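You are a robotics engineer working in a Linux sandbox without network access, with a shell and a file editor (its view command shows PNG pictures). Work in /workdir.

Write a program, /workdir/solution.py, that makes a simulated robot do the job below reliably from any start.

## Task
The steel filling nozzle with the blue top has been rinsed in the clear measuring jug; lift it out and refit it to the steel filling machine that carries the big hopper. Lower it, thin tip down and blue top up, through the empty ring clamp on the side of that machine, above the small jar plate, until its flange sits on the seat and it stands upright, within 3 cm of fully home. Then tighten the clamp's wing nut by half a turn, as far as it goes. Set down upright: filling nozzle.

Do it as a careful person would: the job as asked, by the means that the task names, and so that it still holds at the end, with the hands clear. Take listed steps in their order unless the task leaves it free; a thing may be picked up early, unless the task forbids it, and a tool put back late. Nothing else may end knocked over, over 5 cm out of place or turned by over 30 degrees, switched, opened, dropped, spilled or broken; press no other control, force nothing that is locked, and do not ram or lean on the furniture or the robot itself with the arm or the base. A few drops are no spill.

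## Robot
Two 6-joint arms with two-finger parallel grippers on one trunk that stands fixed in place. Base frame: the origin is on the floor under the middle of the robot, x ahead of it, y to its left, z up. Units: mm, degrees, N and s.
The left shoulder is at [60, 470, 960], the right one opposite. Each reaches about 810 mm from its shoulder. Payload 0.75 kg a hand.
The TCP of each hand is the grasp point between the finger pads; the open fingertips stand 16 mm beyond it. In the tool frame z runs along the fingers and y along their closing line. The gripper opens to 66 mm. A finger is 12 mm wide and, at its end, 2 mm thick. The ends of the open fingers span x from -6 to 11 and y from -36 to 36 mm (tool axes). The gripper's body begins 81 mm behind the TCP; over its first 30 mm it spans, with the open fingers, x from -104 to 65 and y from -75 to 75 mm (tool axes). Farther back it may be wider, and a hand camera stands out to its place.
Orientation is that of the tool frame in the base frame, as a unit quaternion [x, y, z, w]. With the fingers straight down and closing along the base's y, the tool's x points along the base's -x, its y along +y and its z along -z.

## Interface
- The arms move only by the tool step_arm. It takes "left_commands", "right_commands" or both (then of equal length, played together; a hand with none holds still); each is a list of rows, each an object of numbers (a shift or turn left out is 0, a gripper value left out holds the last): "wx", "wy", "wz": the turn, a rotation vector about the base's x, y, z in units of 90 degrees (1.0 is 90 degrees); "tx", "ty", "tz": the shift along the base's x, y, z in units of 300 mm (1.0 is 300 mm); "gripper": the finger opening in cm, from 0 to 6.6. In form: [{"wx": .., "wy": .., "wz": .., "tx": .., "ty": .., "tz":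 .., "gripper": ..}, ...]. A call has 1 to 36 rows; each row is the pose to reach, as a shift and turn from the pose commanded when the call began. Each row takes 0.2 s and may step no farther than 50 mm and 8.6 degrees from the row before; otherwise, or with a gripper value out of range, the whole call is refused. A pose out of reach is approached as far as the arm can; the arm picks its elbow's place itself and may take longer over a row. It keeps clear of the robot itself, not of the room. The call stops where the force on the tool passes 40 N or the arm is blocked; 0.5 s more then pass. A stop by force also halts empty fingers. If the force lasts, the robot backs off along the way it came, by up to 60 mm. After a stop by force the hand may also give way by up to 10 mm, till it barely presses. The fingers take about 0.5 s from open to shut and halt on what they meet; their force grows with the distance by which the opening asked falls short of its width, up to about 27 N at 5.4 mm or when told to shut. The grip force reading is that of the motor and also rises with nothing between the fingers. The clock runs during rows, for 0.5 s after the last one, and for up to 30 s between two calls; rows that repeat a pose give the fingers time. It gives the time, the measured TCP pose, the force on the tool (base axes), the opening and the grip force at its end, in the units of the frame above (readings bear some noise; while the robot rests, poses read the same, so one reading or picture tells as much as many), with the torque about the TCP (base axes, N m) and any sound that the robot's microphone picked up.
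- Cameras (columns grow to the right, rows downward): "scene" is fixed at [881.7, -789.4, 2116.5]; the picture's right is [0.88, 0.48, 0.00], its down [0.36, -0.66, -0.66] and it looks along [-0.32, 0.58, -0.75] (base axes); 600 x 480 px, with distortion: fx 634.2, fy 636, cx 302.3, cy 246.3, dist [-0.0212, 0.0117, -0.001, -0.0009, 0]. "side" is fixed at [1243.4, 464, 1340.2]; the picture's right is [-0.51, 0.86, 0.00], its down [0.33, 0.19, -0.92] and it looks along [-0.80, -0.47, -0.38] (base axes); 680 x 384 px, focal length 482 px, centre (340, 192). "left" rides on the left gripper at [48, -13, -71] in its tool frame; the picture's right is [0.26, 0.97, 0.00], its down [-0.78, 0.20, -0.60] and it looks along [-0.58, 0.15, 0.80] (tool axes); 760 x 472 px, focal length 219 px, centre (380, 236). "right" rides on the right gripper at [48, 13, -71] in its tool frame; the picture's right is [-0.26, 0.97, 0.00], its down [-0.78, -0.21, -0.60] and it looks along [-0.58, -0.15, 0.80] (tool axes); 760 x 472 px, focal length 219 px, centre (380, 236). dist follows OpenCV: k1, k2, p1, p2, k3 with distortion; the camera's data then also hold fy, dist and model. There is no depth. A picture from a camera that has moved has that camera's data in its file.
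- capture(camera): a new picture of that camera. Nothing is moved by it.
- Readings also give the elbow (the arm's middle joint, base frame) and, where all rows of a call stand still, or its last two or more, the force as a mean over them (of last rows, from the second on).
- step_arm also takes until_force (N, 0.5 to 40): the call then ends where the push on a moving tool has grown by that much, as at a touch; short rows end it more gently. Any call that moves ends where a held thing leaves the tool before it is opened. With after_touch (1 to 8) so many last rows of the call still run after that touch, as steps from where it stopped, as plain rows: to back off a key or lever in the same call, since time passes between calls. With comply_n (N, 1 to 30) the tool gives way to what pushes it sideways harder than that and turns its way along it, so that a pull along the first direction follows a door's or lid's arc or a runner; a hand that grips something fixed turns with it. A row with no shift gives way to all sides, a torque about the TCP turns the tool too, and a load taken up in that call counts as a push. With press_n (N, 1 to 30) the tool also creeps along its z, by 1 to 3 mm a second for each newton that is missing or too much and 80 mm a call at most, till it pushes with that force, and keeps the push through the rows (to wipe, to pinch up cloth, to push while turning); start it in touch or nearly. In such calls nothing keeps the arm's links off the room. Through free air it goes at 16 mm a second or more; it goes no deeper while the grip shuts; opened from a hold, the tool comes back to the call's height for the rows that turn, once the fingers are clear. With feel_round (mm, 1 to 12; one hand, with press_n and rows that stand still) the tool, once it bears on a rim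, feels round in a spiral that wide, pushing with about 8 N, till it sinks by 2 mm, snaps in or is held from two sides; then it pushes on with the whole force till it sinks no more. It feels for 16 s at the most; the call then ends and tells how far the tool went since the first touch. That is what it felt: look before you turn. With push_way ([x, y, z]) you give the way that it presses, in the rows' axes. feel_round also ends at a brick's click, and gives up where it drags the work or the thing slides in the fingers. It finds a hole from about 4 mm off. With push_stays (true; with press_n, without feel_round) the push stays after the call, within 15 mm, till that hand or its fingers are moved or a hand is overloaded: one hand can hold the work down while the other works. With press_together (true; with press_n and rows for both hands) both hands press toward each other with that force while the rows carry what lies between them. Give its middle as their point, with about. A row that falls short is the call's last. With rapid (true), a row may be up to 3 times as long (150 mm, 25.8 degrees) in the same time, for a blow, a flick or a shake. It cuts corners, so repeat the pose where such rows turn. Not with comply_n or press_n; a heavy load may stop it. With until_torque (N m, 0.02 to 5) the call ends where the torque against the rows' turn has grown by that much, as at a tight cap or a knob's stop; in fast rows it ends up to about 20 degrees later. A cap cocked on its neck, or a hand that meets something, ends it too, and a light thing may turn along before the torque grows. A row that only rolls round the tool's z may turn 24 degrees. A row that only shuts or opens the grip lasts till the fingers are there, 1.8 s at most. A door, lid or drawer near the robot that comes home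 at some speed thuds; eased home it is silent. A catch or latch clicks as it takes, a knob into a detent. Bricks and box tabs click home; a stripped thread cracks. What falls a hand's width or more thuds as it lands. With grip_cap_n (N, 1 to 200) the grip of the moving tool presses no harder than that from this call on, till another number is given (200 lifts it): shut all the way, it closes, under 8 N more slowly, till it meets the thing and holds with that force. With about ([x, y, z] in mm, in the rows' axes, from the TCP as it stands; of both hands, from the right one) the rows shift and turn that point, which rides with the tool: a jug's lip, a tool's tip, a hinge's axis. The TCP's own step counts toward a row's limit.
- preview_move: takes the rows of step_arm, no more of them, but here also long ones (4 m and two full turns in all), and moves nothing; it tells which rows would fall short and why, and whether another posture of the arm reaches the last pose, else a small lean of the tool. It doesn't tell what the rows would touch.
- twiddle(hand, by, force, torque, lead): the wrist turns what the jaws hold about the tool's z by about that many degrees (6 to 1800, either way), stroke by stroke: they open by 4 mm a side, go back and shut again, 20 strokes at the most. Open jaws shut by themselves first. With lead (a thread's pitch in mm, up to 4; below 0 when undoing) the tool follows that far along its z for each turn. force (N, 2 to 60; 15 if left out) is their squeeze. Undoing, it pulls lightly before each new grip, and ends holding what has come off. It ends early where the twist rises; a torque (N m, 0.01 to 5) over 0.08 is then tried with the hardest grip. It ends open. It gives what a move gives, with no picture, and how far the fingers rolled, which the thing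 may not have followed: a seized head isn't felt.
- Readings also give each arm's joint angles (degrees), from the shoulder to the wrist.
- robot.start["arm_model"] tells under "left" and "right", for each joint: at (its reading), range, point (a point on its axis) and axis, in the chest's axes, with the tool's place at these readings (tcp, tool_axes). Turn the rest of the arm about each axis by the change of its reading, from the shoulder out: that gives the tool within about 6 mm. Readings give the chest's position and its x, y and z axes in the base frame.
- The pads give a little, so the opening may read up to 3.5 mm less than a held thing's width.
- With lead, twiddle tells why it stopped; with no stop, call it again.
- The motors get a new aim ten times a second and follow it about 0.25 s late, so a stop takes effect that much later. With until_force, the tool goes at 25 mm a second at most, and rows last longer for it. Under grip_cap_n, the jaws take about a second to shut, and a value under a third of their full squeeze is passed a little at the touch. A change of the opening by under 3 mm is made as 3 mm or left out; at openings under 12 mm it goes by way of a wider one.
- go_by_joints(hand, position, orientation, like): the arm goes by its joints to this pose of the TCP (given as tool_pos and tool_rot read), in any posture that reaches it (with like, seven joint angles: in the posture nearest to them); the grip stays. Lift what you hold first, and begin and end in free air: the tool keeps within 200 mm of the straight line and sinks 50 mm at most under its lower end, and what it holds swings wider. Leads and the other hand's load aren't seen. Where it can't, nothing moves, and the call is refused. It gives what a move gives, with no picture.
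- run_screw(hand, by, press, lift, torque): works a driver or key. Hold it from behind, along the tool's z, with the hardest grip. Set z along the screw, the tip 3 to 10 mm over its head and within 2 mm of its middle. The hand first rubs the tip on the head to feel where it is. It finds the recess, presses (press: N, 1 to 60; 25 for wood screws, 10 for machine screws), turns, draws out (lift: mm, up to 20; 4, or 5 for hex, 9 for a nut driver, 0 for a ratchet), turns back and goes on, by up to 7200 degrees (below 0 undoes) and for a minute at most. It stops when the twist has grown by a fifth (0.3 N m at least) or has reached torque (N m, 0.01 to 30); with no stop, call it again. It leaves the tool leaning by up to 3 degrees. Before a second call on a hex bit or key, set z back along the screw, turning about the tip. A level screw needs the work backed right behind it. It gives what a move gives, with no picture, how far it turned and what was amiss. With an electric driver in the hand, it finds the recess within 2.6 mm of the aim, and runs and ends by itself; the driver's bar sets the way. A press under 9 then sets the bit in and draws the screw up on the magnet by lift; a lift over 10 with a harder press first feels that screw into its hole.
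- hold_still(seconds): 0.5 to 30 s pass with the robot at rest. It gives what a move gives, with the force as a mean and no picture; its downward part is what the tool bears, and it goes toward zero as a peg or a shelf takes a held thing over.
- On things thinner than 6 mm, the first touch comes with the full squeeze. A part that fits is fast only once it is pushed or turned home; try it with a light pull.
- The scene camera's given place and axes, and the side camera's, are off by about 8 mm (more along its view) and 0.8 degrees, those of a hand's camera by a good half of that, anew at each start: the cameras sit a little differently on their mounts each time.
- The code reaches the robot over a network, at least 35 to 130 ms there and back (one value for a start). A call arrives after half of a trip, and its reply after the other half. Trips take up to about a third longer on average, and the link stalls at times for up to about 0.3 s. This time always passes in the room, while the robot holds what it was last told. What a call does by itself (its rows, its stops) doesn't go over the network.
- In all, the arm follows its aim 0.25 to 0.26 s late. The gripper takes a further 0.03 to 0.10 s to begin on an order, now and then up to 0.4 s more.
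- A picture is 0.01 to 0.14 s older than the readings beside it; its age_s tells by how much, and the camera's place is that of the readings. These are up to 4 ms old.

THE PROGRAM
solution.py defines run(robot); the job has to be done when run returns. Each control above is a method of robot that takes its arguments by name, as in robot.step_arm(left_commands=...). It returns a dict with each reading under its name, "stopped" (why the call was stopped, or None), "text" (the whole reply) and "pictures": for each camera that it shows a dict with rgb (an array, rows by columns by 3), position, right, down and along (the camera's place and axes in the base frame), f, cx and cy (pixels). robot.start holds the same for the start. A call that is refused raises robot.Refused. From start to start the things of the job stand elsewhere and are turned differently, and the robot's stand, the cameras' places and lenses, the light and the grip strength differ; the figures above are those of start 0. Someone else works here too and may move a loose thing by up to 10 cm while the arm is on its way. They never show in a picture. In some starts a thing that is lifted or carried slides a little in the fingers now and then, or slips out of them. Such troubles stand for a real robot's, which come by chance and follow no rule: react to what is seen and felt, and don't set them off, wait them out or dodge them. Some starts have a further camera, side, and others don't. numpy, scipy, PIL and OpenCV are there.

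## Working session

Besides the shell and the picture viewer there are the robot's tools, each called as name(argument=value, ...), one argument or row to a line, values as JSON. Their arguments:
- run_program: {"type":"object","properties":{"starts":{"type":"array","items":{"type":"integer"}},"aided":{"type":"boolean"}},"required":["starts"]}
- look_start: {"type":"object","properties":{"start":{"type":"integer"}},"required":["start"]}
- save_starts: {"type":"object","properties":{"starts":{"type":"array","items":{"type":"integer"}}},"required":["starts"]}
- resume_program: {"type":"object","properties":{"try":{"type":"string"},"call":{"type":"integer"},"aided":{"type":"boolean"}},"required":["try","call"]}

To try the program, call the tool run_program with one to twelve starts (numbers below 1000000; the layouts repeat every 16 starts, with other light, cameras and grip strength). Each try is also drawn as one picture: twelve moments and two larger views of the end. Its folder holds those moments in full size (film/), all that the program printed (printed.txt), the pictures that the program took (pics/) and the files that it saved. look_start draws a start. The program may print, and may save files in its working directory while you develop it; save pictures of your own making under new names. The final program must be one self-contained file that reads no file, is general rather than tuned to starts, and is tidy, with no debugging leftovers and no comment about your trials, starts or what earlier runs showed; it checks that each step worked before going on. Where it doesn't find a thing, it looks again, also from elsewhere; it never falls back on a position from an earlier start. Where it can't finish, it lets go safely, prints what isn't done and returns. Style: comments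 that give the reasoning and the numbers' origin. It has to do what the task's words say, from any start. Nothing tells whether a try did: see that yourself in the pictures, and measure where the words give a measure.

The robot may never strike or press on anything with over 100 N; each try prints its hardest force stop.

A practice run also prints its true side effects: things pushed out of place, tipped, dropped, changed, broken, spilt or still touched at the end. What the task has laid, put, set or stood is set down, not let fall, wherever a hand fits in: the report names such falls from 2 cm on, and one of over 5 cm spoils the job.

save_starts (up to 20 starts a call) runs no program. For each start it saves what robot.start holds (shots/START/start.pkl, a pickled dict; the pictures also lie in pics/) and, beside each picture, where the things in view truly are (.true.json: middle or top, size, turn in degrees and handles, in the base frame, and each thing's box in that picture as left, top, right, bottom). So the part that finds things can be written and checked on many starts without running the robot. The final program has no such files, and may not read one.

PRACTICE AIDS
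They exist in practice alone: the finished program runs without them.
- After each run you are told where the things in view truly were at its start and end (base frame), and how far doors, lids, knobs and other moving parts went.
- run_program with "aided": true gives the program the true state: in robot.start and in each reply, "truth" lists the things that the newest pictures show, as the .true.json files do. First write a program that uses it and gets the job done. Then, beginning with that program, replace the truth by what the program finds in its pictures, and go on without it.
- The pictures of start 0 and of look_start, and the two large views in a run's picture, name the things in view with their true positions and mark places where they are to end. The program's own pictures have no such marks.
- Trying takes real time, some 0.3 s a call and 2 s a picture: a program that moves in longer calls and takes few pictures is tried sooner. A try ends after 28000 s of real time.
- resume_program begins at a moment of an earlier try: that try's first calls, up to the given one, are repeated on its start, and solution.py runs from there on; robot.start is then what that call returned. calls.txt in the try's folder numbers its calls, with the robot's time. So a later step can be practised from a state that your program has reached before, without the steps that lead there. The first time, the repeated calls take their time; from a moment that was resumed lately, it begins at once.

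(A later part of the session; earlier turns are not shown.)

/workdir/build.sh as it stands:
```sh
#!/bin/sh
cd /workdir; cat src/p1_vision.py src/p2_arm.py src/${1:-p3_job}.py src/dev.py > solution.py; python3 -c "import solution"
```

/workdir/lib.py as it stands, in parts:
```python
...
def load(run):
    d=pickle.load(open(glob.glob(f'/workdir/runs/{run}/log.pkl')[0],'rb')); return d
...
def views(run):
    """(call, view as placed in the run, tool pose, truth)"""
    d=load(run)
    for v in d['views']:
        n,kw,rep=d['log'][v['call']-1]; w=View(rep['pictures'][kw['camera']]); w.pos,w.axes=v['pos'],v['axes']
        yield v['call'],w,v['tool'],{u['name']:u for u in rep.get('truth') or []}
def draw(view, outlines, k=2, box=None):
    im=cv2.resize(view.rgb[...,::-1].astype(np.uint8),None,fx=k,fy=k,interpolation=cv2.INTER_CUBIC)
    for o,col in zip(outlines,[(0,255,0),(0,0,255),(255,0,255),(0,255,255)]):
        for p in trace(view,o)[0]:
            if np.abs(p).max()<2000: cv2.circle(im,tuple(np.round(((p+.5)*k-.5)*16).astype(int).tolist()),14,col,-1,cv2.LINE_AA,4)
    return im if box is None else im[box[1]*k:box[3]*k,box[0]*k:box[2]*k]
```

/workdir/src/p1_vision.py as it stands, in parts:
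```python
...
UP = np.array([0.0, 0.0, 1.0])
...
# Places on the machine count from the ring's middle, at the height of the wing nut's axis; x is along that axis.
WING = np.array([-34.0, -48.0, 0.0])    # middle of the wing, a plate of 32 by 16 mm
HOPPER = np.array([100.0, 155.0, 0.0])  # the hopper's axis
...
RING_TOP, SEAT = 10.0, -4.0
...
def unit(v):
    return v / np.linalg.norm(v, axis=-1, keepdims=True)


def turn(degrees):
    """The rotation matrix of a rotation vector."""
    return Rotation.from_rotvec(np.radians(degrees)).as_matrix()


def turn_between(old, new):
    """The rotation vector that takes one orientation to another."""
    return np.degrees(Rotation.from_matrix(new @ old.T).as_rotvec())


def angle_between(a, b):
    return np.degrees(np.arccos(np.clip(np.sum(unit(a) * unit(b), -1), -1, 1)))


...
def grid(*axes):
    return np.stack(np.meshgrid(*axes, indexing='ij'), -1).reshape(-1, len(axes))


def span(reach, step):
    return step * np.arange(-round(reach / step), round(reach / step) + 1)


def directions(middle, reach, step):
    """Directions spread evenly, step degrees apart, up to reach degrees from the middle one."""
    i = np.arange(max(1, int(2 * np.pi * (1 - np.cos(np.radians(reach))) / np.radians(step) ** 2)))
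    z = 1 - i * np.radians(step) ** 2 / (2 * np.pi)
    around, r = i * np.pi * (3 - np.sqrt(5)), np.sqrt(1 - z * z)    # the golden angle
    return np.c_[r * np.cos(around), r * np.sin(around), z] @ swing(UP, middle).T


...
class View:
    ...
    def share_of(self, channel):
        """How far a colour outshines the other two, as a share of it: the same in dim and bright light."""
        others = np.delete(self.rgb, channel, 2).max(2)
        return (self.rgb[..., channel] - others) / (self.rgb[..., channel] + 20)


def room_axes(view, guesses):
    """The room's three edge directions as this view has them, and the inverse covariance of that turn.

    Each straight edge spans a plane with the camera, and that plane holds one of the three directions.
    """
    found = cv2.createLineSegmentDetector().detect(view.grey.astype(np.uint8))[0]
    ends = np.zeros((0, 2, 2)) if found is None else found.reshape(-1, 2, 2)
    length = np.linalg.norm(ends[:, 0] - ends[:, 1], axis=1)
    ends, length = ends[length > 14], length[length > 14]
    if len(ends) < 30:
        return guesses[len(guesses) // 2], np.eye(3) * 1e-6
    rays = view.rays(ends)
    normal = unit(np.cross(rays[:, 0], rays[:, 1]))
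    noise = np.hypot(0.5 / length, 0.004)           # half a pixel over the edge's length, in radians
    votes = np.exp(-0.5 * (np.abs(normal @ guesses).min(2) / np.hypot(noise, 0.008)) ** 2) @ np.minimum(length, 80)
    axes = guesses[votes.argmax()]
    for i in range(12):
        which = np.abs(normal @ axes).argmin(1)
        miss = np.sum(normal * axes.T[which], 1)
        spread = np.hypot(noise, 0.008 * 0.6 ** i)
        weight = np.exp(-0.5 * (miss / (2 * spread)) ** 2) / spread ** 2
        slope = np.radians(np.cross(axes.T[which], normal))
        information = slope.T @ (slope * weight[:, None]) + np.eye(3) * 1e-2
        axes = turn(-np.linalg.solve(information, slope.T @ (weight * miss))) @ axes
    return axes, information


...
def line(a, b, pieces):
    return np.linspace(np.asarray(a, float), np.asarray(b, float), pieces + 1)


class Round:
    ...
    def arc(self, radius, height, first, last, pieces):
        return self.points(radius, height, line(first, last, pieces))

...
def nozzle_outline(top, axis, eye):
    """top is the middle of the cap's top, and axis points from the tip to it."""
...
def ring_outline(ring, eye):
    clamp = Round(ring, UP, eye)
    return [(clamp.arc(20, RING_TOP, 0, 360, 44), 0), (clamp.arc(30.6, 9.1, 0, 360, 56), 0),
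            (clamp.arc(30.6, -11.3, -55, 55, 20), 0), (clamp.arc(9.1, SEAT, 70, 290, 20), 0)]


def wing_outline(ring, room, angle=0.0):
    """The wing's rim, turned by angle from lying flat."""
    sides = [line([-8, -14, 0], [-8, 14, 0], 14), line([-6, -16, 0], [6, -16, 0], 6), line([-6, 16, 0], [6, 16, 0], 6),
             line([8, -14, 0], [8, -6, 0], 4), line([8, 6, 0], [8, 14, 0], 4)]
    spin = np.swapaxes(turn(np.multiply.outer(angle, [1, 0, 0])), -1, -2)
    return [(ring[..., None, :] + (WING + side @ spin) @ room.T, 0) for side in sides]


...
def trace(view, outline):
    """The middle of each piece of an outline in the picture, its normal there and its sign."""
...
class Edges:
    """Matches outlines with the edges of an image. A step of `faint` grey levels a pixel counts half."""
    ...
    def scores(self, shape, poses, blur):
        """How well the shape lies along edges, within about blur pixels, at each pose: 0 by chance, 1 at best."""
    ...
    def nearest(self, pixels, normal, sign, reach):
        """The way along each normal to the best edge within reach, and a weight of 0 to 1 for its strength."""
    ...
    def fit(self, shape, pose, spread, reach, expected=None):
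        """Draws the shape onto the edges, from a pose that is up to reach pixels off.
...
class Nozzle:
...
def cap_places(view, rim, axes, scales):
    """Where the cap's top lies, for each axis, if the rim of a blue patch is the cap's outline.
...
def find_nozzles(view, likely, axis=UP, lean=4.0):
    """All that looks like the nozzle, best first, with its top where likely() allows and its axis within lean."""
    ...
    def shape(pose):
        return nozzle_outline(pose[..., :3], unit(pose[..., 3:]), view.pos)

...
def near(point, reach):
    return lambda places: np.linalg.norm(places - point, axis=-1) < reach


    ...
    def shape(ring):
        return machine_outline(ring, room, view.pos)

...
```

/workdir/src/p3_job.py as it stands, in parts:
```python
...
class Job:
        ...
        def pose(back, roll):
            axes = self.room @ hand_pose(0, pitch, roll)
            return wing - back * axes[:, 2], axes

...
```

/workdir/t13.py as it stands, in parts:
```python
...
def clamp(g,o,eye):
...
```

```bash
cd /workdir && cat > t29.py <<'E'
from lib import *
D=pickle.load(open('D.pkl','rb')); V={}
for run in set(d[0] for d in D):
    for c,v,tool,t in views(run): V[run,c]=v
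def test(name,outl,zd=30):
    E=[]
    for run,c,pos,axes,g,top,axis in D:
        v=V[run,c]; e=Edges(v,v.grey,4.0); shape=lambda r: outl(r,v)
        res=[]
        for dz in (-4,0,4):
            ray=(v.pos-g)/(v.pos-g)[2]
            r,seen=e.fit(shape,g+dz*ray,[12,12,zd],3,g); res.append((seen,r-g))
        E.append(max(res,key=lambda a:a[0])[1])
    E=np.array(E); print(name,'mean',E.mean(0),'sd',E.std(0),'z',E[:,2])
test('all',lambda r,v: ring_outline(r,v.pos)+wing_outline(r,np.eye(3)))
test('ring',lambda r,v: ring_outline(r,v.pos))
for i in range(3): test('ring%d'%i,lambda r,v: ring_outline(r,v.pos)[i:i+1])
test('ring012',lambda r,v: ring_outline(r,v.pos)[:3])
test('ring+wingsides',lambda r,v: ring_outline(r,v.pos)+wing_outline(r,np.eye(3))[1:3])
# signed offsets of each outline part at the true pose
for k in range(9):
    M=[]
    for run,c,pos,axes,g,top,axis in D:
        v=V[run,c]; e=Edges(v,v.grey,4.0); o=(ring_outline(g,v.pos)+wing_outline(g,np.eye(3)))
        r=e.fit(lambda r:ring_outline(r,v.pos)+wing_outline(r,np.eye(3)),g,[12,12,.01],3,g)[0]
        o=(ring_outline(r,v.pos)+wing_outline(r,np.eye(3)))
        px,n,sg=trace(v,o[k:k+1]); d,w=e.nearest(px,n,sg,2); M.append(np.median(d[w>.5]) if (w>.5).any() else np.nan)
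    print(k,np.array(M))
E
python3 t29.py
```

```text
all mean [-0.9  0.2  2.9] sd [0.6 0.6 2.5] z [ 5.7  4.8  4.4  3.2 -0.   0.1  3.8 -0.4  1.2  4.6  5.1  5.4  5.5  5.2  4.1  0.7 -4.3 -0.4  1.7  5.2  4.6  3.   3.   2.9]
ring mean [-0.8  0.1  2.6] sd [0.5 0.6 1.9] z [ 2.2  2.2  3.4  3.  -0.7  1.3  3.8 -0.6  1.1  4.1  4.5  3.9  3.3  2.9  3.7  2.5 -3.5  4.8  3.2  3.2  3.9  3.3  3.5  4.2]
ring0 mean [-0.8  0.3  1.5] sd [1.  0.5 4.3] z [ -0.5   1.5   3.4  -0.6  -1.8   3.8   3.8  -2.5   3.8   4.4   5.9   5.3   2.4   3.3   4.7   3.7   3.7   5.3   2.9   2.6   5.1  -4.4  -6.9 -11.8]
ring1 mean [-0.8  0.1  2. ] sd [0.5 0.5 2.7] z [ 3.7  2.9  4.1  3.4  1.6  1.   3.7  2.  -1.   1.4 -3.3 -3.   2.8 -2.8  4.7  2.6 -3.8  5.4  3.3  4.   4.4  5.1  4.   2.3]
ring2 mean [-0.8 -0.1  4. ] sd [0.6 0.6 7.3] z [ 0.5  2.3  5.   5.4  2.4 -0.4  7.4 25.1 -0.1  5.3 -3.1  4.3 -4.4 -0.5  1.9 10.  -2.9  2.8 -6.2 -2.7  1.9 18.8 16.7  5.6]
ring012 mean [-0.8  0.1  2. ] sd [0.5 0.5 1.6] z [ 2.3  1.9  2.5  2.4 -1.1  1.2  3.2 -0.3  1.6  2.6  3.1  2.8  2.4  1.8  3.7  2.2 -3.   0.4  2.8  1.5  4.   3.8  3.6  3.6]
ring+wingsides mean [-1.   0.2  3.4] sd [0.5 0.6 1.6] z [ 4.8  3.2  4.3  4.3  0.6  3.7  3.8 -0.7  1.5  5.1  4.8  5.   3.6  4.9  4.2  3.3  0.   4.7  3.1  4.9  4.7  2.8  3.2  2.9]
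0 [-0.1 -0.1 -0.2 -0.1  0.1 -0.2 -0.1 -0.  -0.1 -0.2 -0.2 -0.2 -0.2 -0.2 -0.3 -0.3 -0.3 -0.1 -0.2 -0.2 -0.2  0.1  0.1  0.4]
1 [-0.3 -0.2 -0.  -0.3 -0.1 -0.3 -0.1 -0.1  0.  -0.1 -0.1 -0.1 -0.2 -0.1 -0.2 -0.1 -0.   0.  -0.2 -0.1 -0.1 -0.2 -0.2 -0.2]
2 [ 0.1  0.1  0.2  0.   0.1 -0.1  0.   0.1 -0.  -0.1 -0.1 -0.1 -0.1 -0.  -0.1 -0.1 -0.  -0.1 -0.1 -0.1 -0.1  0.1  0.1  0. ]
3 [ 0.1 -0.2 -0.5 -0.2 -0.2 -0.1 -0.5 -0.  -0.1 -0.4 -0.3  0.2 -0.5 -0.3 -0.2 -0.3 -0.2 -0.1 -0.4 -0.2 -0.3 -0.1 -0.1 -0.5]
4 [-0.6 -0.6  0.5 -0.3 -0.3 -0.4  1.   1.2 -0.  -0.4 -0.6 -0.5 -0.5 -0.6 -0.3 -0.2 -0.5 -0.4 -0.6 -0.6 -0.8  nan  nan  nan]
5 [-0.   0.5  0.1  0.4 -0.2  0.1  nan  2.   nan  0.1  0.1 -0.2 -0.1 -0.   0.2  0.1  0.  -0.  -0.1 -0.  -0.1  nan  nan  0. ]
6 [ 0.  -0.   0.2 -0.5 -0.4 -1.  -0.3 -0.1 -0.3 -0.6 -0.5  0.3 -0.9 -0.5 -0.9 -0.6 -0.6 -0.1 -0.8 -0.8  0.1  0.  -0.   0.2]
7 [ 0.  -0.4 -0.3  0.9  0.6 -0.   nan  nan  0.6 -0.1 -0.5 -0.5  0.  -0.5 -0.4  0.1 -0.2 -0.2 -0.2 -0.5 -0.8 -0.1  0.8  1. ]
8 [-0.3  1.  -0.5  0.3  0.3 -0.1 -0.1 -0.3  0.2  0.5 -0.2  0.5  0.5 -0.1 -0.4 -0.  -0.1 -0.1 -0.2  0.3  0.5 -1.4  0.2  0.2]
```

```bash
cd /workdir && for r in 005 006 007 008; do echo == $r; head -c 2600 runs/${r}_start0/printed.txt | cut -c1-170; head -3 runs/${r}_start0/calls.txt | cut -c1-200; done; grep -v nozzles runs/014_start2/printed.txt | cut -c1-190 | tail -28
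```

```text
== 005
move t 51.3 stop None pos [ 471.5   43.2 1049.5] err [ 0.9 -0.7 -7.9] [0.4 0.3 0.2] F [-3.0, 4.5, -3.6] T [-0.21, -0.34, 0.18] w 24.5 27.4 q [  53.8   19.9  104.9 -142.1 
     [([474.0, 51.0, 968.0], 1)]
cap t None stop None pos [ 471.5   43.2 1049.5] err [ 0.9 -0.7 -7.9] [0.4 0.3 0.2] F [-3.0, 4.5, -3.6] T [-0.21, -0.34, 0.18] w 24.5 27.4 q [  53.8   19.9  104.9 -142.1  
      {'name': 'wide filling nozzle', 'centre': [474.0, 51.0, 968.0], 'yaw': -90.0, 'tilt': 1, 'foot_top_z': [851.0, 1085.0]}
      {'name': 'clamp wing nut', 'centre': [724.0, 272.0, 1023.0], 'now': 180.0}
      {'name': 'nozzle clamp', 'centre': [733.0, 310.0, 1024.0], 'now': 0.0}
move t 52.4 stop None pos [ 472.5   41.9 1049.4] err [  1.9  -2.  -16. ] [1.2 0.7 0.1] F [-1.9, 0.5, -6.6] T [-0.19, -0.37, 0.12] w 24.5 27.1 q [  53.8   19.9  104.3 -141
     [([474.0, 50.0, 968.0], 2)]
move t 53.2 stop None pos [ 472.6   41.4 1049.5] err [  2.   -2.5 -23.9] [1.8 1.2 0.1] F [-1.0, 0.6, -11.1] T [-0.17, -0.38, 0.18] w 24.5 27.2 q [  53.8   19.6  104.  -14
     [([474.0, 50.0, 968.0], 2)]
move t 54.0 stop None pos [ 473.2   40.7 1049.4] err [  2.6  -3.2 -32. ] [2.4 1.9 0. ] F [-0.2, -0.2, -13.8] T [-0.13, -0.31, 0.17] w 24.3 27.7 q [  53.8   19.5  103.5 -1
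     [([474.0, 49.0, 968.0], 2)]
cap t None stop None pos [ 473.2   40.7 1049.4] err [  2.6  -3.2 -32. ] [2.4 1.9 0. ] F [-0.2, -0.2, -13.8] T [-0.13, -0.31, 0.17] w 24.3 27.7 q [  53.8   19.5  103.5 -13
      {'name': 'wide filling nozzle', 'centre': [474.0, 49.0, 968.0], 'yaw': -90.0, 'tilt': 2, 'foot_top_z': [851.0, 1085.0]}
      {'name': 'clamp wing nut', 'centre': [724.0, 272.0, 1023.0], 'now': 180.0}
      {'name': 'nozzle clamp', 'centre': [733.0, 310.0, 1024.0], 'now': 0.0}
move t 55.0 stop None pos [ 473.5   40.4 1056.6] err [  2.9  -3.5 -32.8] [2.5 2.  0. ] F [-0.4, -0.5, -12.9] T [-0.13, -0.33, 0.19] w 24.3 26.8 q [  53.8   18.8  102.9 -1
     [([475.0, 49.0, 975.0], 2)]
move t 55.9 stop None pos [ 473.4   40.9 1074.3] err [  2.8  -3.  -23.1] [1.8 1.2 0.1] F [0.3, -0.5, -9.4] T [-0.1, -0.18, 0.19] w 25.7 0.1 q [  53.8   17.4  102.1 -136.5
     [([473.0, 51.0, 968.0], 2)]
move t 56.7 stop None pos [ 473.9   40.7 1074.3] err [  3.3  -3.2 -31.1] [2.3 1.8 0.2] F [1.2, 0.2, -7.4] T [-0.14, -0.34, 0.17] w 24.8 26.7 q [  53.8   17.2  101.7 -135.
     [([474.0, 51.0, 968.0], 2)]
cap t None stop None pos [ 47
1 3.3 s go_by_joints
2 3.4 s preview_move
3 4.3 s step_arm
== 006
move t 51.3 stop None pos [ 471.5   43.2 1049.5] err [ 0.9 -0.7 -7.9] [0.4 0.3 0.2] F [-3.0, 4.5, -3.6] T [-0.21, -0.34, 0.18] w 24.5 27.4 q [  53.8   19.9  104.9 -142.1 
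     [([474.0, 51.0, 968.0], 1)]
move t 52.2 stop None pos [ 472.4   42.  1049.4] err [  1.8  -1.9 -16. ] [1.2 0.7 0.1] F [-0.7, 0.6, -7.0] T [-0.19, -0.32, 0.1] w 24.5 26.5 q [  53.8   19.9  104.3 -141.
     [([474.0, 50.0, 968.0], 2)]
move t 53.0 stop None pos [ 472.5   41.5 1049.5] err [  1.9  -2.4 -23.9] [1.8 1.3 0.1] F [-0.2, -0.2, -10.5] T [-0.19, -0.34, 0.15] w 24.5 26.7 q [  53.8   19.6  104.  -1
     [([474.0, 50.0, 968.0], 2)]
move t 53.8 stop None pos [ 473.2   40.7 1049.5] err [  2.6  -3.2 -31.9] [2.4 1.9 0.2] F [-0.2, -0.8, -14.3] T [-0.09, -0.35, 0.19] w 24.3 27.0 q [  53.8   19.5  103.6 -1
     [([474.0, 49.0, 968.0], 2)]
move t 54.7 stop None pos [ 473.6   40.2 1056.6] err [  3.   -3.7 -32.8] [2.6 2.  0.1] F [0.0, -0.9, -14.1] T [-0.11, -0.3, 0.18] w 24.3 26.9 q [  53.8   18.8  102.9 -137
     [([475.0, 49.0, 975.0], 2)]
move t 55.5 stop None pos [ 473.3   40.4 1072.6] err [  2.7  -3.5 -24.8] [ 1.9  1.3 -0. ] F [-0.9, 0.2, -10.0] T [-0.19, -0.36, 0.13] w 25.5 0.7 q [  53.8   17.5  102.2 -
     [([474.0, 49.0, 968.0], 2)]
hold t 56.6 stop None pos [ 473.1   40.4 1074. ] err [  2.5  -3.5 -23.4] [ 1.7  1.4 -0. ] F [0.4, -1.1, -8.8] T [-0.13, -0.34, 0.2] w 24.8 27.6 q [  53.8   17.4  102.1 -1
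     [([474.0, 49.0, 968.0], 2)]
hold t 57.8 stop None pos [ 473.2   40.4 1074.3] err [  2.6  -3.5 -23.1] [ 1.7  1.4 -0. ] F [0.3, -2.9, -9.8] T [-0.14, -0.33, 0.19] w 24.8 26.7 q [  53.8   17.3  102.  -
     [([474.0, 49.0, 968.0], 2)]
hold t 58.9 stop None pos [ 473.4   40.5 1074.9] err [  2.8  -3.4 -22.5] [1.6 1.4 0. ] F [-0.2, -1.1, -8.2] T [-0.17, -0.28, 0.16] w 24.8 26.9 q [  53.8   17.3  102.  -13
     [([474.0, 49.0, 969.0], 2)]
hold t 60.0 stop None pos [ 473.4   40.5 1075.2] err [  2.8  -3.4 -22.2] [ 1.6  1.2 -0.1] F [0.2, -1.4, -8.5] T [-0.06, -0.31, 0.13] w 24.8 27.5 q [  53.8   17.3  102.  -
     [([474.0, 49.0, 969.0], 2)]
move t 61.6 stop None pos [ 473.6   40.5 1077.4] err [  3.   -3.4 -20. ] [1.4 1.3 0.1] F [-0.3, -3.1, -7.5] T [-0.1, -0.28, 0.17] w 33.8 0.1 q [  53.8   17.2  101.8 -136.
     [([476.0, 50.0, 968.0], 0)]
move t 63.3 stop None pos [ 471.6   42.9 1077.2] err [ 1.  -1.   4.8] 
1 3.3 s go_by_joints
2 3.4 s preview_move
3 4.3 s step_arm
== 007
     nozzles [('[ 466.9   71.5 1066.2]', '[-0.4  1.2]', 0.8)]
  arm left cam [0.8 5.2 1.2] 0.76 err [ 1.1 -0.3 -0.3  0.9 -0.3 -1.1  0.   0.   0.1]
  #1 swing left [ 23.6  17.8  84.8  67.7 -30.6 115.4] [ 663.9  306.1 1157.2] F[-2  1  3] w66.0/0
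      truth [475.0, 53.0, 968.0] tilt 0 [852.0, 1084.0] [('clamp ', 180.0), ('nozzle', 0.0), ('lotion', [475.0, 38.0, 920.0])]
  #2 look derr [-0.7  1.   1.   0.2 -2.  -0.6 -0.1 -0.1  0. ]
     ring [ 748.8  310.2 1014.5] vs guess [ -4.1  -5.4 -17.7] 0.79
  #3 t9 go [ 371.8  106.2 1163.2] err [-0.9  1.4  1. ] [-0.4  0.3  0.2] dq [ 0.2 -0.3  0.   0.8 -0.2 -0.3] +-++-- F[  8 -10   1] w66.0/0
      truth [475.0, 53.0, 968.0] tilt 0 [852.0, 1084.0] [('clamp ', 180.0), ('lotion', [475.0, 38.0, 920.0]), ('nozzle', 0.0)]
  #4 look derr [-0.5 -0.2 -0.2  0.2  0.3 -0.4 -0.2 -0.1  0. ]
     nozzles [('[ 477.6   48.7 1076.2]', '[ 0.6 -0.5]', 0.84)]
  #5 t12 go [ 389.    96.4 1034.2] err [-0.1  0.  -1.7] [ 0.1  0.4 -0.1] dq [-0.1  0.   0.1 -0.   0.3  0.2] -++--+ F[0 0 6] w66.0/0
  #6 t14 go [ 437.5   70.4 1034.2] err [-0.  -0.3 -1.4] [-0.   0.3 -0.1] dq [-0.   0.1  0.  -0.1  0.2  0.3] -+--+- F[-9 11  1] w66.0/0
      truth [475.0, 53.0, 968.0] tilt 0 [852.0, 1084.0] [('clamp ', 180.0), ('lotion', [475.0, 38.0, 920.0]), ('nozzle', 0.0)]
  #7 look derr [-0.5 -0.2 -0.2  0.2  0.5 -0.5 -0.2 -0.1  0. ]
     nozzles [('[ 478.8   51.4 1079.5]', '[ 0.5 -0.5]', 0.87)]
  #8 t16 go [ 478.4   51.9 1037.5] err [ 0.3 -0.9 -1.3] [ 0.4 -0.2 -0.3] dq [-0.1  0.2 -0.1 -0.5  0.1 -0. ] -+--+- F[-10  10   1] w66.0/0
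  #9 t18 go [ 478.4   51.8 1037.5] err [ 0.9  0.6 -0.6] [0.3 0.1 0.2] dq [-0.1  0.  -0.1  0.5  0.2 -0.6] +-++-- F[ 8 -8 -6] w66.0/0
  #10 t19 go [ 478.4   51.8 1037.5] err [0.8 0.8 0.4] [-0.1 -0.1  0.2] dq [-0.1  0.  -0.   0.1 -0.2 -0.1] +-+--+ F[  9 -12  -3] w66.0/0
  #11 t20 go [ 478.4   51.8 1037.5] err [-0.2 -0.2 -0.9] [-0.   0.4 -0. ] dq [ 0.  -0.  -0.   0.3  0.4  0. ] +-+-++ F[  7 -12  -6] w66.0/0
      truth [475.0, 53.0, 968.0] tilt 0 [852.0, 1084.0] [('clamp ', 180.0), ('lotion', [475.0, 38.0, 920.0]), ('nozzle', 0.0)]
  #12 look derr [ 0.3  0.1  0.1 -0.1 -0.2  0.2  0.1  0.  -0. ]
     nozzles [('[ 475.5   51.3 1078.4]', '[-0. -0.]', 0.83)]
  #13 fingers (0,) [ 476.2   50.3 1035.9] F[ 8 -8  0] w24.0/27
  #14 t24 go [ 476.2   50.3 1050.9] err [ 0.4 -0.  -9.8] [0.8 1.2 0.1] dq [-0.   0.6  0.2  0.7  0.5 -0.3] +--++- F[  0   0 -15] w24.0/27
  #15 t26 go [ 476.2   50.3 1065.9] err [ 0.4 -0.3 -4.4] [0.5 0.3 0.1] dq [ 0.   0.4 -0.   0.4  0.1 -0.4] +--++- F[  1  -1 -14] w24.0/27
  #16 t28 go [ 476.2   50.3 1095.9] err [ 0.3  0.6 -2.7] [0
1 4.5 s go_by_joints
2 4.7 s capture
3 9.4 s step_arm
== 008
Traceback (most recent call last):
  File "solution.py", line 7, in run
    show('start', robot.capture(camera='left'))
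    ~~~~^^^^^^^^^^^^^^^^^^^^^^^^^^^^^^^^^^^^^^^
  File "solution.py", line 5, in show
    print(tag, r['left_tool_pos'], r['left_wrist_force'], r['left_gripper_width'], r.get('stopped'), n.get('centre'), n.get('tilt'), n.get('foot_top_z'), t.get('nozzle cl
               ~^^^^^^^^^^^^^^^^^
KeyError: 'left_tool_pos'
1 4.5 s go_by_joints
2 4.7 s capture
3 9.4 s step_arm
      truth [382.0, 170.0, 968.0] tilt 0 [852.0, 1084.0] [('clamp ', 180.0), ('nozzle', 0.0), ('lotion', [382.0, 155.0, 920.0])]
  #3 look derr [ 0.1  1.8  1.8  0.5 -4.9  0.3 -0.7  0.9 -0. ]
     ring [ 703.8  359.2 1003.7] vs guess [  5.5 -14.8  -9.2] 0.82
  #4 t10 go [ 302.7  175.4 1204. ] err [ 0.3  0.3 -0.5] [-0.1  0.3  0.1] dq [-0.1  0.  -0.1  0.3 -0.  -0.1] ++-+-- F[ 1 12 -6] w66.0/0
      truth [382.0, 170.0, 968.0] tilt 0 [852.0, 1084.0] [('clamp ', 180.0), ('lotion', [382.0, 155.0, 920.0])]
  #5 look derr [-2.2 -1.2 -1.2  0.9  2.3 -1.4 -0.3 -0.7  0.1]
  #6 t14 go [ 330.7  172.4 1036. ] err [-0.7 -0.7 -1.5] [-0.3  0.1 -0.2] dq [ 0.1  0.2  0.1 -0.1  0.1  0.6] -++--+ F[ 0 -3  6] w66.0/0
      truth [382.0, 170.0, 968.0] tilt 0 [852.0, 1084.0] [('clamp ', 180.0), ('lotion', [382.0, 155.0, 920.0]), ('nozzle', 0.0)]
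  #7 look derr [0. 0. 0. 0. 0. 0. 0. 0. 0.]
  #8 t17 go [ 390.   170.9 1038.8] err [-0.   0.4 -0.9] [-0.5  0.2  0. ] dq [-0.  -0.   0.1  0.1  0.1  0.5] -+--+- F[-7 12  1] w66.0/0
      truth [382.0, 170.0, 968.0] tilt 0 [852.0, 1084.0] [('clamp ', 180.0), ('lotion', [382.0, 155.0, 920.0]), ('nozzle', 0.0)]
  #9 look derr [0. 0. 0. 0. 0. 0. 0. 0. 0.]
  #10 fingers (0,) [ 390.8  170.2 1038.4] F[-6 10  1] w24.8/33
  #11 t20 go [ 390.8  170.2 1053.4] err [ 0.5 -0.1  0.3] [-0.8  0.5  0.2] dq [-0.  -0.1 -0.3  0.7  0.4  0.2] ---++- F[ -2   0 -14] w24.5/33
      truth [382.0, 168.0, 984.0] tilt 1 [867.0, 1100.0] [('clamp ', 180.0), ('lotion', [382.0, 155.0, 920.0]), ('nozzle', 0.0)]
  #12 look derr [0. 0. 0. 0. 0. 0. 0. 0. 0.]
  #13 t22 go [ 390.8  170.2 1068.4] err [-0.3  1.7 -0.7] [-0.3  0.5  0.1] dq [-0.  -0.3  0.2  0.6  0.3 -0. ] ---++- F[  0   0 -14] w24.5/32
      truth [381.0, 170.0, 998.0] tilt 0 [882.0, 1114.0] [('clamp ', 180.0), ('lotion', [382.0, 155.0, 920.0]), ('nozzle', 0.0)]
  #14 look derr [0. 0. 0. 0. 0. 0. 0. 0. 0.]
  #15 t25 go [ 390.8  170.2 1088.4] err [-0.4  2.3  2.6] [-0.8  0.3  0.3] dq [-0.  -0.6 -0.1  0.7  0.1 -0. ] ---++- F[ -3   4 -11] w21.7/33
      truth [375.0, 174.0, 969.0] tilt 4 [851.0, 1087.0] [('clamp ', 180.0), ('lotion', [382.0, 155.0, 920.0]), ('nozzle', 0.0)]
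  #16 look derr [0. 0. 0. 0. 0. 0. 0. 0. 0.]
  #17 t28 go [ 388.3  173.1 1034.6] err [-0.7 -1.9 56.6] [-4.2 -6.  -0.7] dq [-0.1 -4.7 -2.3 -2.9 -1.5 -1.4] -++--+ F[-2  0 -3] w22.0/33 STOP stopped in row 12 (left hand): the force on the 
  #18 fingers (34,) [ 387.6  171.  1090.9] F[-1  0 -3] w34.1/0
      truth [350.0, 169.0, 965.0] tilt 16 [846.0, 1084.0] [('clamp ', 180.0), ('lotion', [382.0, 155.0, 920.0]), ('nozzle', 0.0)]
  #19 look derr [-1.  -0.2 -0.2  0.6 -0.1 -0.4 -0.2  0.1  0. ]
Not finished: the nozzle has fallen over
calls 19 real 44 s
```

```bash
cd /workdir && cat > t30.py <<'E'
from lib import *
import lib
np.set_printoptions(precision=2)
LSD=cv2.createLineSegmentDetector()
def room_axes2(view, guesses, dark=0.0, floor=0.004):
    found = LSD.detect(view.grey.astype(np.uint8))[0]
    ends = found.reshape(-1, 2, 2)
    length = np.linalg.norm(ends[:, 0] - ends[:, 1], axis=1)
    darkest = cv2.erode(cv2.blur(view.grey,(3,3)), np.ones((5, 5)))
    col,row = np.clip(ends.mean(1),0,np.array(view.grey.shape[::-1])-1).astype(int).T
    keep = (length > 14) & (darkest[row,col] > dark*np.percentile(view.grey,75))
    ends, length = ends[keep], length[keep]
    rays = view.rays(ends)
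    normal = unit(np.cross(rays[:, 0], rays[:, 1]))
    noise = np.hypot(0.5 / length, floor)
    votes = np.exp(-0.5 * (np.abs(normal @ guesses).min(2) / np.hypot(noise, 0.008)) ** 2) @ np.minimum(length, 80)
    axes = guesses[votes.argmax()]
    for i in range(12):
        which = np.abs(normal @ axes).argmin(1)
        miss = np.sum(normal * axes.T[which], 1)
        spread = np.hypot(noise, 0.008 * 0.6 ** i)
        weight = np.exp(-0.5 * (miss / (2 * spread)) ** 2) / spread ** 2
        slope = np.radians(np.cross(axes.T[which], normal))
        information = slope.T @ (slope * weight[:, None]) + np.eye(3) * 1e-2
        axes = turn(-np.linalg.solve(information, slope.T @ (weight * miss))) @ axes
    return turn_between(axes,np.eye(3)), np.sqrt(np.linalg.inv(information).diagonal()),len(ends)
G=turn(grid(*[span(3,1.)]*3))
for run in sys.argv[1:]:
    for c,v,tool,t in views(run):
        print(run,c,*['| %s %s %d'%room_axes2(v,G,d) for d in (0,.45)])
E
python3 t30.py 014_start2 014_start4 014_start14 | cut -c1-170
```

```text
014_start2 3 | [-0.22 -0.01  0.09] [0.08 0.09 0.11] 337 | [-0.24  0.11  0.12] [0.09 0.11 0.13] 198
014_start2 5 | [-0.21  0.14  0.23] [0.08 0.09 0.11] 317 | [-0.17  0.3  -0.02] [0.09 0.12 0.13] 189
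014_start2 7 | [-0.08  0.42  1.78] [0.08 0.1  0.14] 418 | [-0.26  0.51  0.13] [0.08 0.15 0.14] 264
014_start2 9 | [-0.04  0.29  2.19] [0.08 0.09 0.12] 465 | [-0.06  0.51  0.37] [0.09 0.14 0.23] 301
014_start2 12 | [0.08 0.14 2.  ] [0.08 0.1  0.1 ] 445 | [-0.1   0.3  -0.09] [0.09 0.13 0.22] 263
014_start2 14 | [ 0.   -0.06  2.17] [0.08 0.1  0.11] 451 | [-0.19  0.29 -0.12] [0.09 0.14 0.21] 271
014_start2 16 | [0.1  0.01 1.81] [0.08 0.1  0.1 ] 417 | [-0.14  0.15  0.12] [0.09 0.13 0.19] 240
014_start2 19 | [ 0.06 -0.02  0.45] [0.08 0.12 0.11] 383 | [-0.06  0.21 -1.37] [0.09 0.12 0.18] 218
014_start4 3 | [ 0.01 -0.01 -0.01] [0.1  0.12 0.12] 311 | [-0.08  0.25  0.05] [0.11 0.15 0.14] 185
014_start4 5 | [ 0.02 -0.01 -0.07] [0.09 0.11 0.19] 293 | [ 0.03 -0.05  0.09] [0.1  0.13 0.24] 171
014_start4 7 | [ 0.03 -0.07  0.04] [0.09 0.11 0.17] 374 | [-0.03  0.12 -0.28] [0.1  0.14 0.23] 264
014_start4 9 | [ 0.07 -0.13  0.25] [0.09 0.11 0.17] 408 | [-0.01  0.08 -0.14] [0.1  0.12 0.21] 298
014_start4 12 | [-0.12  0.09 -0.06] [0.09 0.11 0.12] 403 | [-0.13  0.15 -0.24] [0.1  0.12 0.2 ] 285
014_start4 14 | [-0.06 -0.02 -0.11] [0.09 0.11 0.11] 404 | [-0.06  0.01  0.02] [0.1  0.12 0.2 ] 291
014_start4 16 | [-0.01  0.04 -0.2 ] [0.09 0.1  0.12] 385 | [0.04 0.1  0.14] [0.1  0.11 0.22] 267
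014_start4 18 | [ 0.   -0.02 -0.23] [0.1  0.1  0.12] 360 | [0.05 0.03 0.46] [0.11 0.11 0.22] 233
014_start4 20 | [ 0.09 -0.03 -0.09] [0.09 0.1  0.12] 351 | [ 0.18 -0.01  0.06] [0.11 0.11 0.25] 226
014_start4 22 | [-0.03 -0.05 -0.29] [0.09 0.1  0.11] 332 | [ 0.05 -0.06 -0.21] [0.1  0.12 0.22] 202
014_start4 24 | [-0.06 -0.08 -0.04] [0.09 0.1  0.12] 311 | [-0.02  0.    0.27] [0.1  0.11 0.22] 179
014_start4 26 | [-0.03 -0.01  0.38] [0.1  0.12 0.14] 297 | [-0.02  0.02  0.46] [0.11 0.14 0.16] 169
014_start4 28 | [-0.03 -0.1   0.19] [0.1  0.13 0.14] 332 | [-0.1   0.01  0.21] [0.11 0.15 0.16] 190
014_start4 32 | [ 0.01 -0.07  0.06] [0.1  0.13 0.14] 345 | [-0.05 -0.02  0.06] [0.11 0.14 0.16] 205
014_start4 34 | [-0.05  0.03  0.09] [0.1  0.12 0.13] 338 | [-0.09  0.04  0.17] [0.11 0.13 0.15] 204
014_start4 36 | [-0.02  0.11  0.16] [0.1  0.12 0.14] 332 | [-0.07  0.12  0.21] [0.11 0.13 0.16] 213
014_start4 38 | [-0.    0.01  0.12] [0.1  0.12 0.13] 294 | [0.06 0.01 0.26] [0.11 0.13 0.16] 183
014_start4 40 | [0.12 0.06 0.07] [0.11 0.12 0.15] 332 | [0.13 0.1  0.07] [0.11 0.13 0.17] 219
014_start4 44 | [-0.    0.06  0.03] [0.1  0.12 0.13] 318 | [-0.06  0.15  0.12] [0.11 0.15 0.15] 200
014_start14 3 | [-0.04  0.   -0.  ] [0.08 0.1  0.12] 340 | [-0.08  0.18 -0.12] [0.09 0.12 0.15] 179
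014_start14 5 | [-0.01  0.08 -0.  ] [0.08 0.1  0.15] 351 | [-0.06  0.18  0.18] [0.1  0.13 0.2 ] 197
014_start14 7 | [0.11 0.24 0.21] [0.09 0.11 0.18] 401 | [0.09 0.3  0.13] [0.1  0.12 0.19] 254
014_start14 9 | [0.04 0.1  0.27] [0.09 0.11 0.18] 464 | [-0.04  0.29  0.23] [0.1  0.13 0.19] 304
014_start14 12 | [0.01 0.12 0.12] [0.09 0.12 0.17] 423 | [-0.04  0.27  0.25] [0.1  0.15 0.18] 264
014_start14 14 | [-0.03  0.06 -0.06] [0.09 0.11 0.16] 406 | [-0.07  0.16  0.07] [0.1  0.13 0.17] 251
014_start14 16 | [ 0.06 -0.11  0.13] [0.1  0.12 0.17] 426 | [-0.   -0.    0.16] [0.11 0.14 0.19] 273
014_start14 18 | [-0.06 -0.08 -0.15] [0.09 0.12 0.17] 412 | [-0.07  0.06  0.02] [0.11 0.16 0.19] 247
014_start14 20 | [-0.09 -0.08 -0.26] [0.09 0.11 0.18] 392 | [-0.04  0.08  0.15] [0.1  0.15 0.2 ] 226
014_start14 22 | [-0.01 -0.06 -0.13] [0.08 0.11 0.17] 409 | [-0.07  0.06  0.12] [0.1  0.14 0.19] 238
014_start14 24 | [ 0.02 -0.11 -0.03] [0.08 0.1  0.15] 385 | [-0.01 -0.11  0.06] [0.09 0.12 0.18] 223
014_start14 26 | [ 0.01  0.09 -0.14] [0.08 0.11 0.1 ] 410 | [-0.01  0.13 -0.23] [0.09 0.14 0.12] 215
014_start14 28 | [-0.06 -0.04 -0.01] [0.08 0.11 0.1 ] 421 | [-0.08  0.   -0.05] [0.09 0.14 0.12] 232
014_start14 30 | [-0.03 -0.05  0.  ] [0.08 0.1  0.1 ] 417 | [-0.09 -0.   -0.01] [0.09 0.11 0.12] 226
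014_start14 32 | [0.03 0.1  0.05] [0.09 0.1  0.11] 441 | [0.01 0.1  0.  ] [0.1  0.11 0.12] 253
014_start14 34 | [0.04 0.08 0.1 ] [0.08 0.1  0.11] 423 | [-0.03  0.13  0.02] [0.09 0.11 0.12] 254
014_start14 36 | [-0.02  0.03  0.05] [0.09 0.11 0.11] 391 | [-0.08  0.06 -0.02] [0.1  0.12 0.14] 229
014_start14 38 | [-0.01  0.07 -0.  ] [0.09 0.11 0.11] 423 | [-0.06  0.12 -0.03] [0.1  0.13 0.14] 233
014_start14 42 | [ 0.08 -0.09  0.14] [0.09 0.1  0.12] 411 | [0.   0.01 0.07] [0.11 0.13 0.14] 230
```

```bash
cd /workdir && python3 - <<'E'
import re
s=open('src/p1_vision.py').read()
s=s.replace("""    ends, length = ends[length > 14], length[length > 14]
""","""    # The black fingers' long edges would outvote the room's.
    column, row = np.clip(ends.mean(1), 0, np.array(view.grey.shape[::-1]) - 1).astype(int).T
    darker_side = cv2.erode(cv2.blur(view.grey, (3, 3)), np.ones((5, 5)))[row, column]
    useful = (length > 14) & (darker_side > 0.45 * np.percentile(view.grey, 75))
    ends, length = ends[useful], length[useful]
""")
s=s.replace("WING = np.array([-34.0, -48.0, 0.0])","WING = np.array([-34.4, -48.3, 0.0])")
s=s.replace("""    return [(clamp.arc(20, RING_TOP, 0, 360, 44), 0), (clamp.arc(30.6, 9.1, 0, 360, 56), 0),
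            (clamp.arc(30.6, -11.3, -55, 55, 20), 0), (clamp.arc(9.1, SEAT, 70, 290, 20), 0)]""","""    return [(clamp.arc(20.2, RING_TOP, 0, 360, 44), 0), (clamp.arc(30.85, 9.1, 0, 360, 56), 0),
            (clamp.arc(30.85, -11.3, -55, 55, 20), 0), (clamp.arc(9.3, SEAT, 70, 290, 20), 0)]""")
s=s.replace("""    sides = [line([-8, -14, 0], [-8, 14, 0], 14), line([-6, -16, 0], [6, -16, 0], 6), line([-6, 16, 0], [6, 16, 0], 6),
             line([8, -14, 0], [8, -6, 0], 4), line([8, 6, 0], [8, 14, 0], 4)]
    spin = np.swapaxes(turn(np.multiply.outer(angle, [1, 0, 0])), -1, -2)
    return [(ring[..., None, :] + (WING + side @ spin) @ room.T, 0) for side in sides]""","""    sides = [line([-8, -14, 0], [-8, 14, 0], 14), line([-6, -16, 0], [6, -16, 0], 6), line([-6, 16, 0], [6, 16, 0], 6),
             line([8, -14, 0], [8, -6, 0], 4), line([8, 6, 0], [8, 14, 0], 4)]
    return [(ring[..., None, :] + (WING + side) @ room.T, 0) for side in sides]""").replace('''def wing_outline(ring, room, angle=0.0):
    """The wing's rim, turned by angle from lying flat."""''','''def wing_outline(ring, room):
    """The wing's rim; it lies flat at both ends of its half turn."""''')
open('src/p1_vision.py','w').write(s)
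E
python3 t29.py | head -2
cat > t31.py <<'E'
from lib import *
T=[]
for c,v,tool,t in views('014_start2'):
    if c in (16,19):
        print(t['wide filling nozzle'],tool[0])
        t0=time.time(); N=find_nozzles(v,near(tool[0],150),UP,35); print([(n.top,np.degrees(n.axis[:2]),n.seen) for n in N],time.time()-t0)
        im=draw(v,[nozzle_outline(n.top,n.axis,v.pos) for n in N[:1]],2,(180,100,580,472))
        m=(cv2.GaussianBlur(v.share_of(2),(0,0),.6)>.25).astype(np.uint8)*255
        m=cv2.resize(m[100:472,180:580],None,fx=1,fy=1); T.append(im); im[:372//2,:200]=cv2.resize(m,(200,186))[...,None]
cv2.imwrite('v/a.png',np.hstack(T))
E
python3 t31.py
```

```text
all mean [-0.4  0.1  1.2] sd [0.6 0.4 2. ] z [ 3.6  1.9  2.8 -0.6 -1.6 -1.1  1.3 -2.7 -0.4 -0.6  3.4  3.9  1.8  3.4  3.  -1.5 -1.4  3.6 -0.1  3.1  3.2  0.3  1.5  1.1]
ring mean [-0.4  0.   1. ] sd [0.5 0.4 1.4] z [ 0.4  0.2  1.4  0.8 -2.6  0.1  1.3 -2.5 -0.4  2.   2.3  1.9  0.9  1.7  1.9  0.1  0.4  2.5  1.   1.9  2.2  0.6  1.9  3.2]
{'name': 'wide filling nozzle', 'centre': [375.0, 174.0, 969.0], 'size': [50.0, 50.0, 232.0], 'yaw': -99.0, 'tilt': 4, 'foot_top_z': [851.0, 1087.0]} [ 388.3  173.1 1089.2]
[(array([ 372.6,  172.7, 1082.7]), array([-21.6,   4.3]), 0.38796208047443737)] 0.16651296615600586
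{'name': 'wide filling nozzle', 'centre': [350.0, 169.0, 965.0], 'size': [50.0, 50.0, 232.0], 'yaw': -86.0, 'tilt': 16, 'foot_top_z': [846.0, 1084.0]} [ 391.2  179.2 1089.9]
[(array([ 328.6,  171.5, 1075.9]), array([-26. ,  14.2]), 0.4372630168944777)] 0.15352177619934082
```

View /workdir/v/a.png

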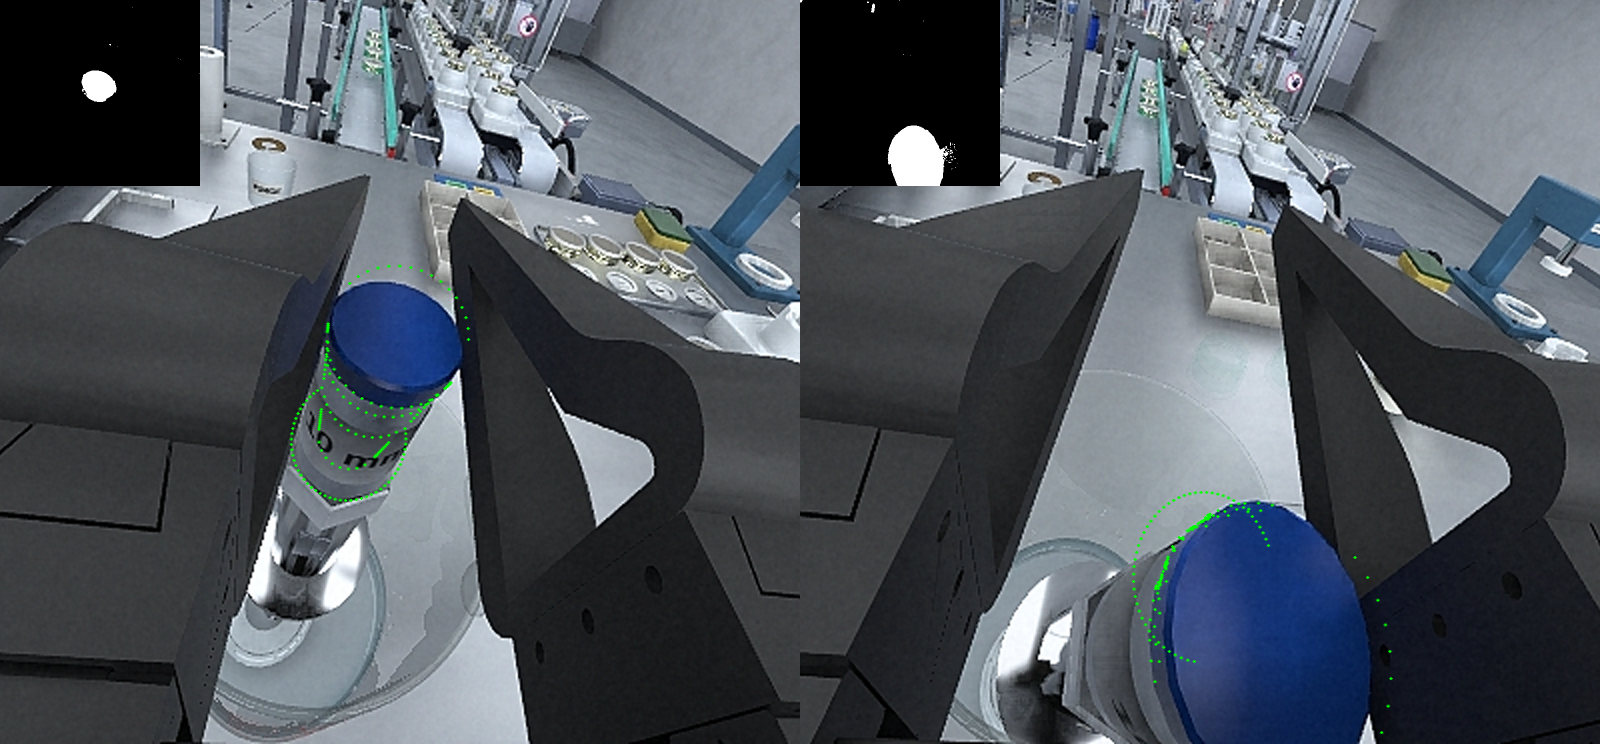

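```bash
cd /workdir && cat > t31.py <<'E'
from lib import *
T=[]
for c,v,tool,t in views('014_start2'):
    if c in (16,):
        view=v
        blue = view.rgb[..., 2] - view.rgb[..., :2].mean(2)
        edges = Edges(view, view.grey - 1.5 * np.maximum(blue - 20, 0), 6.0)
        mask = cv2.GaussianBlur(view.share_of(2), (0, 0), 0.6) > 0.25
        patch=max(cv2.findContours(mask.astype(np.uint8), cv2.RETR_EXTERNAL, cv2.CHAIN_APPROX_NONE)[0],key=cv2.contourArea)
        hull=cv2.convexHull(patch); width = max(cv2.minAreaRect(hull)[1]); print(width)
        shape=lambda pose: nozzle_outline(pose[..., :3], unit(pose[..., 3:]), view.pos)
        axes=directions(UP,35,2.1); tops,axes=cap_places(view,hull[:,0],axes,[1.]); P=np.c_[tops,axes]
        sc=edges.scores(shape,P,2.5); o=np.argsort(-sc)
        for i in list(o[:5])+list(np.argsort(angle_between(axes,unit(np.array([-.06,.03,1]))))[:3]):
            p,s=edges.fit(shape,P[i],[20,20,20,.1,.1,.1],6); print(P[i,:3],np.degrees(P[i,3:5]),'%.3f'%sc[i],'->',p[:3],np.degrees(p[3:5]),'%.2f'%s)
            T.append(draw(v,[shape(P[i]),shape(p)],2,(280,200,460,440)))
cv2.imwrite('v/a.png',np.vstack([np.hstack(T[:4]),np.hstack(T[4:])]))
E
python3 t31.py
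```

```text
68.57855224609375
[ 372.6  173.  1083. ] [-24.3   4.9] 0.259 -> [ 372.1  172.7 1083. ] [-24.3   5.3] 0.39
[ 372.1  173.  1083.9] [-22.1   3.7] 0.257 -> [ 372.6  172.7 1082.7] [-21.6   4.3] 0.39
[ 372.9  173.  1082.3] [-26.3   6.2] 0.253 -> [ 371.3  172.5 1083.6] [-27.5   5.7] 0.39
[ 372.4  172.8 1082.8] [ 6.9 -0.6] 0.245 -> [ 373.1  173.7 1083.2] [ 7.  -0.6] 0.39
[ 371.5  173.2 1084.8] [-20.3   4.5] 0.240 -> [ 373.1  172.6 1082.2] [-21.1   4.9] 0.37
[ 372.   172.9 1084.3] [-3.3  1.4] 0.123 -> [ 375.9  172.1 1079.1] [-2.7  0.1] 0.46
[ 371.9  173.1 1084.5] [-4.6  3.2] 0.107 -> [ 376.6  172.1 1078. ] [-3.9  2.3] 0.38
[ 372.   172.8 1084.4] [-4.9  0.2] 0.137 -> [ 375.6  172.1 1079.3] [-3.3 -1.8] 0.61
```

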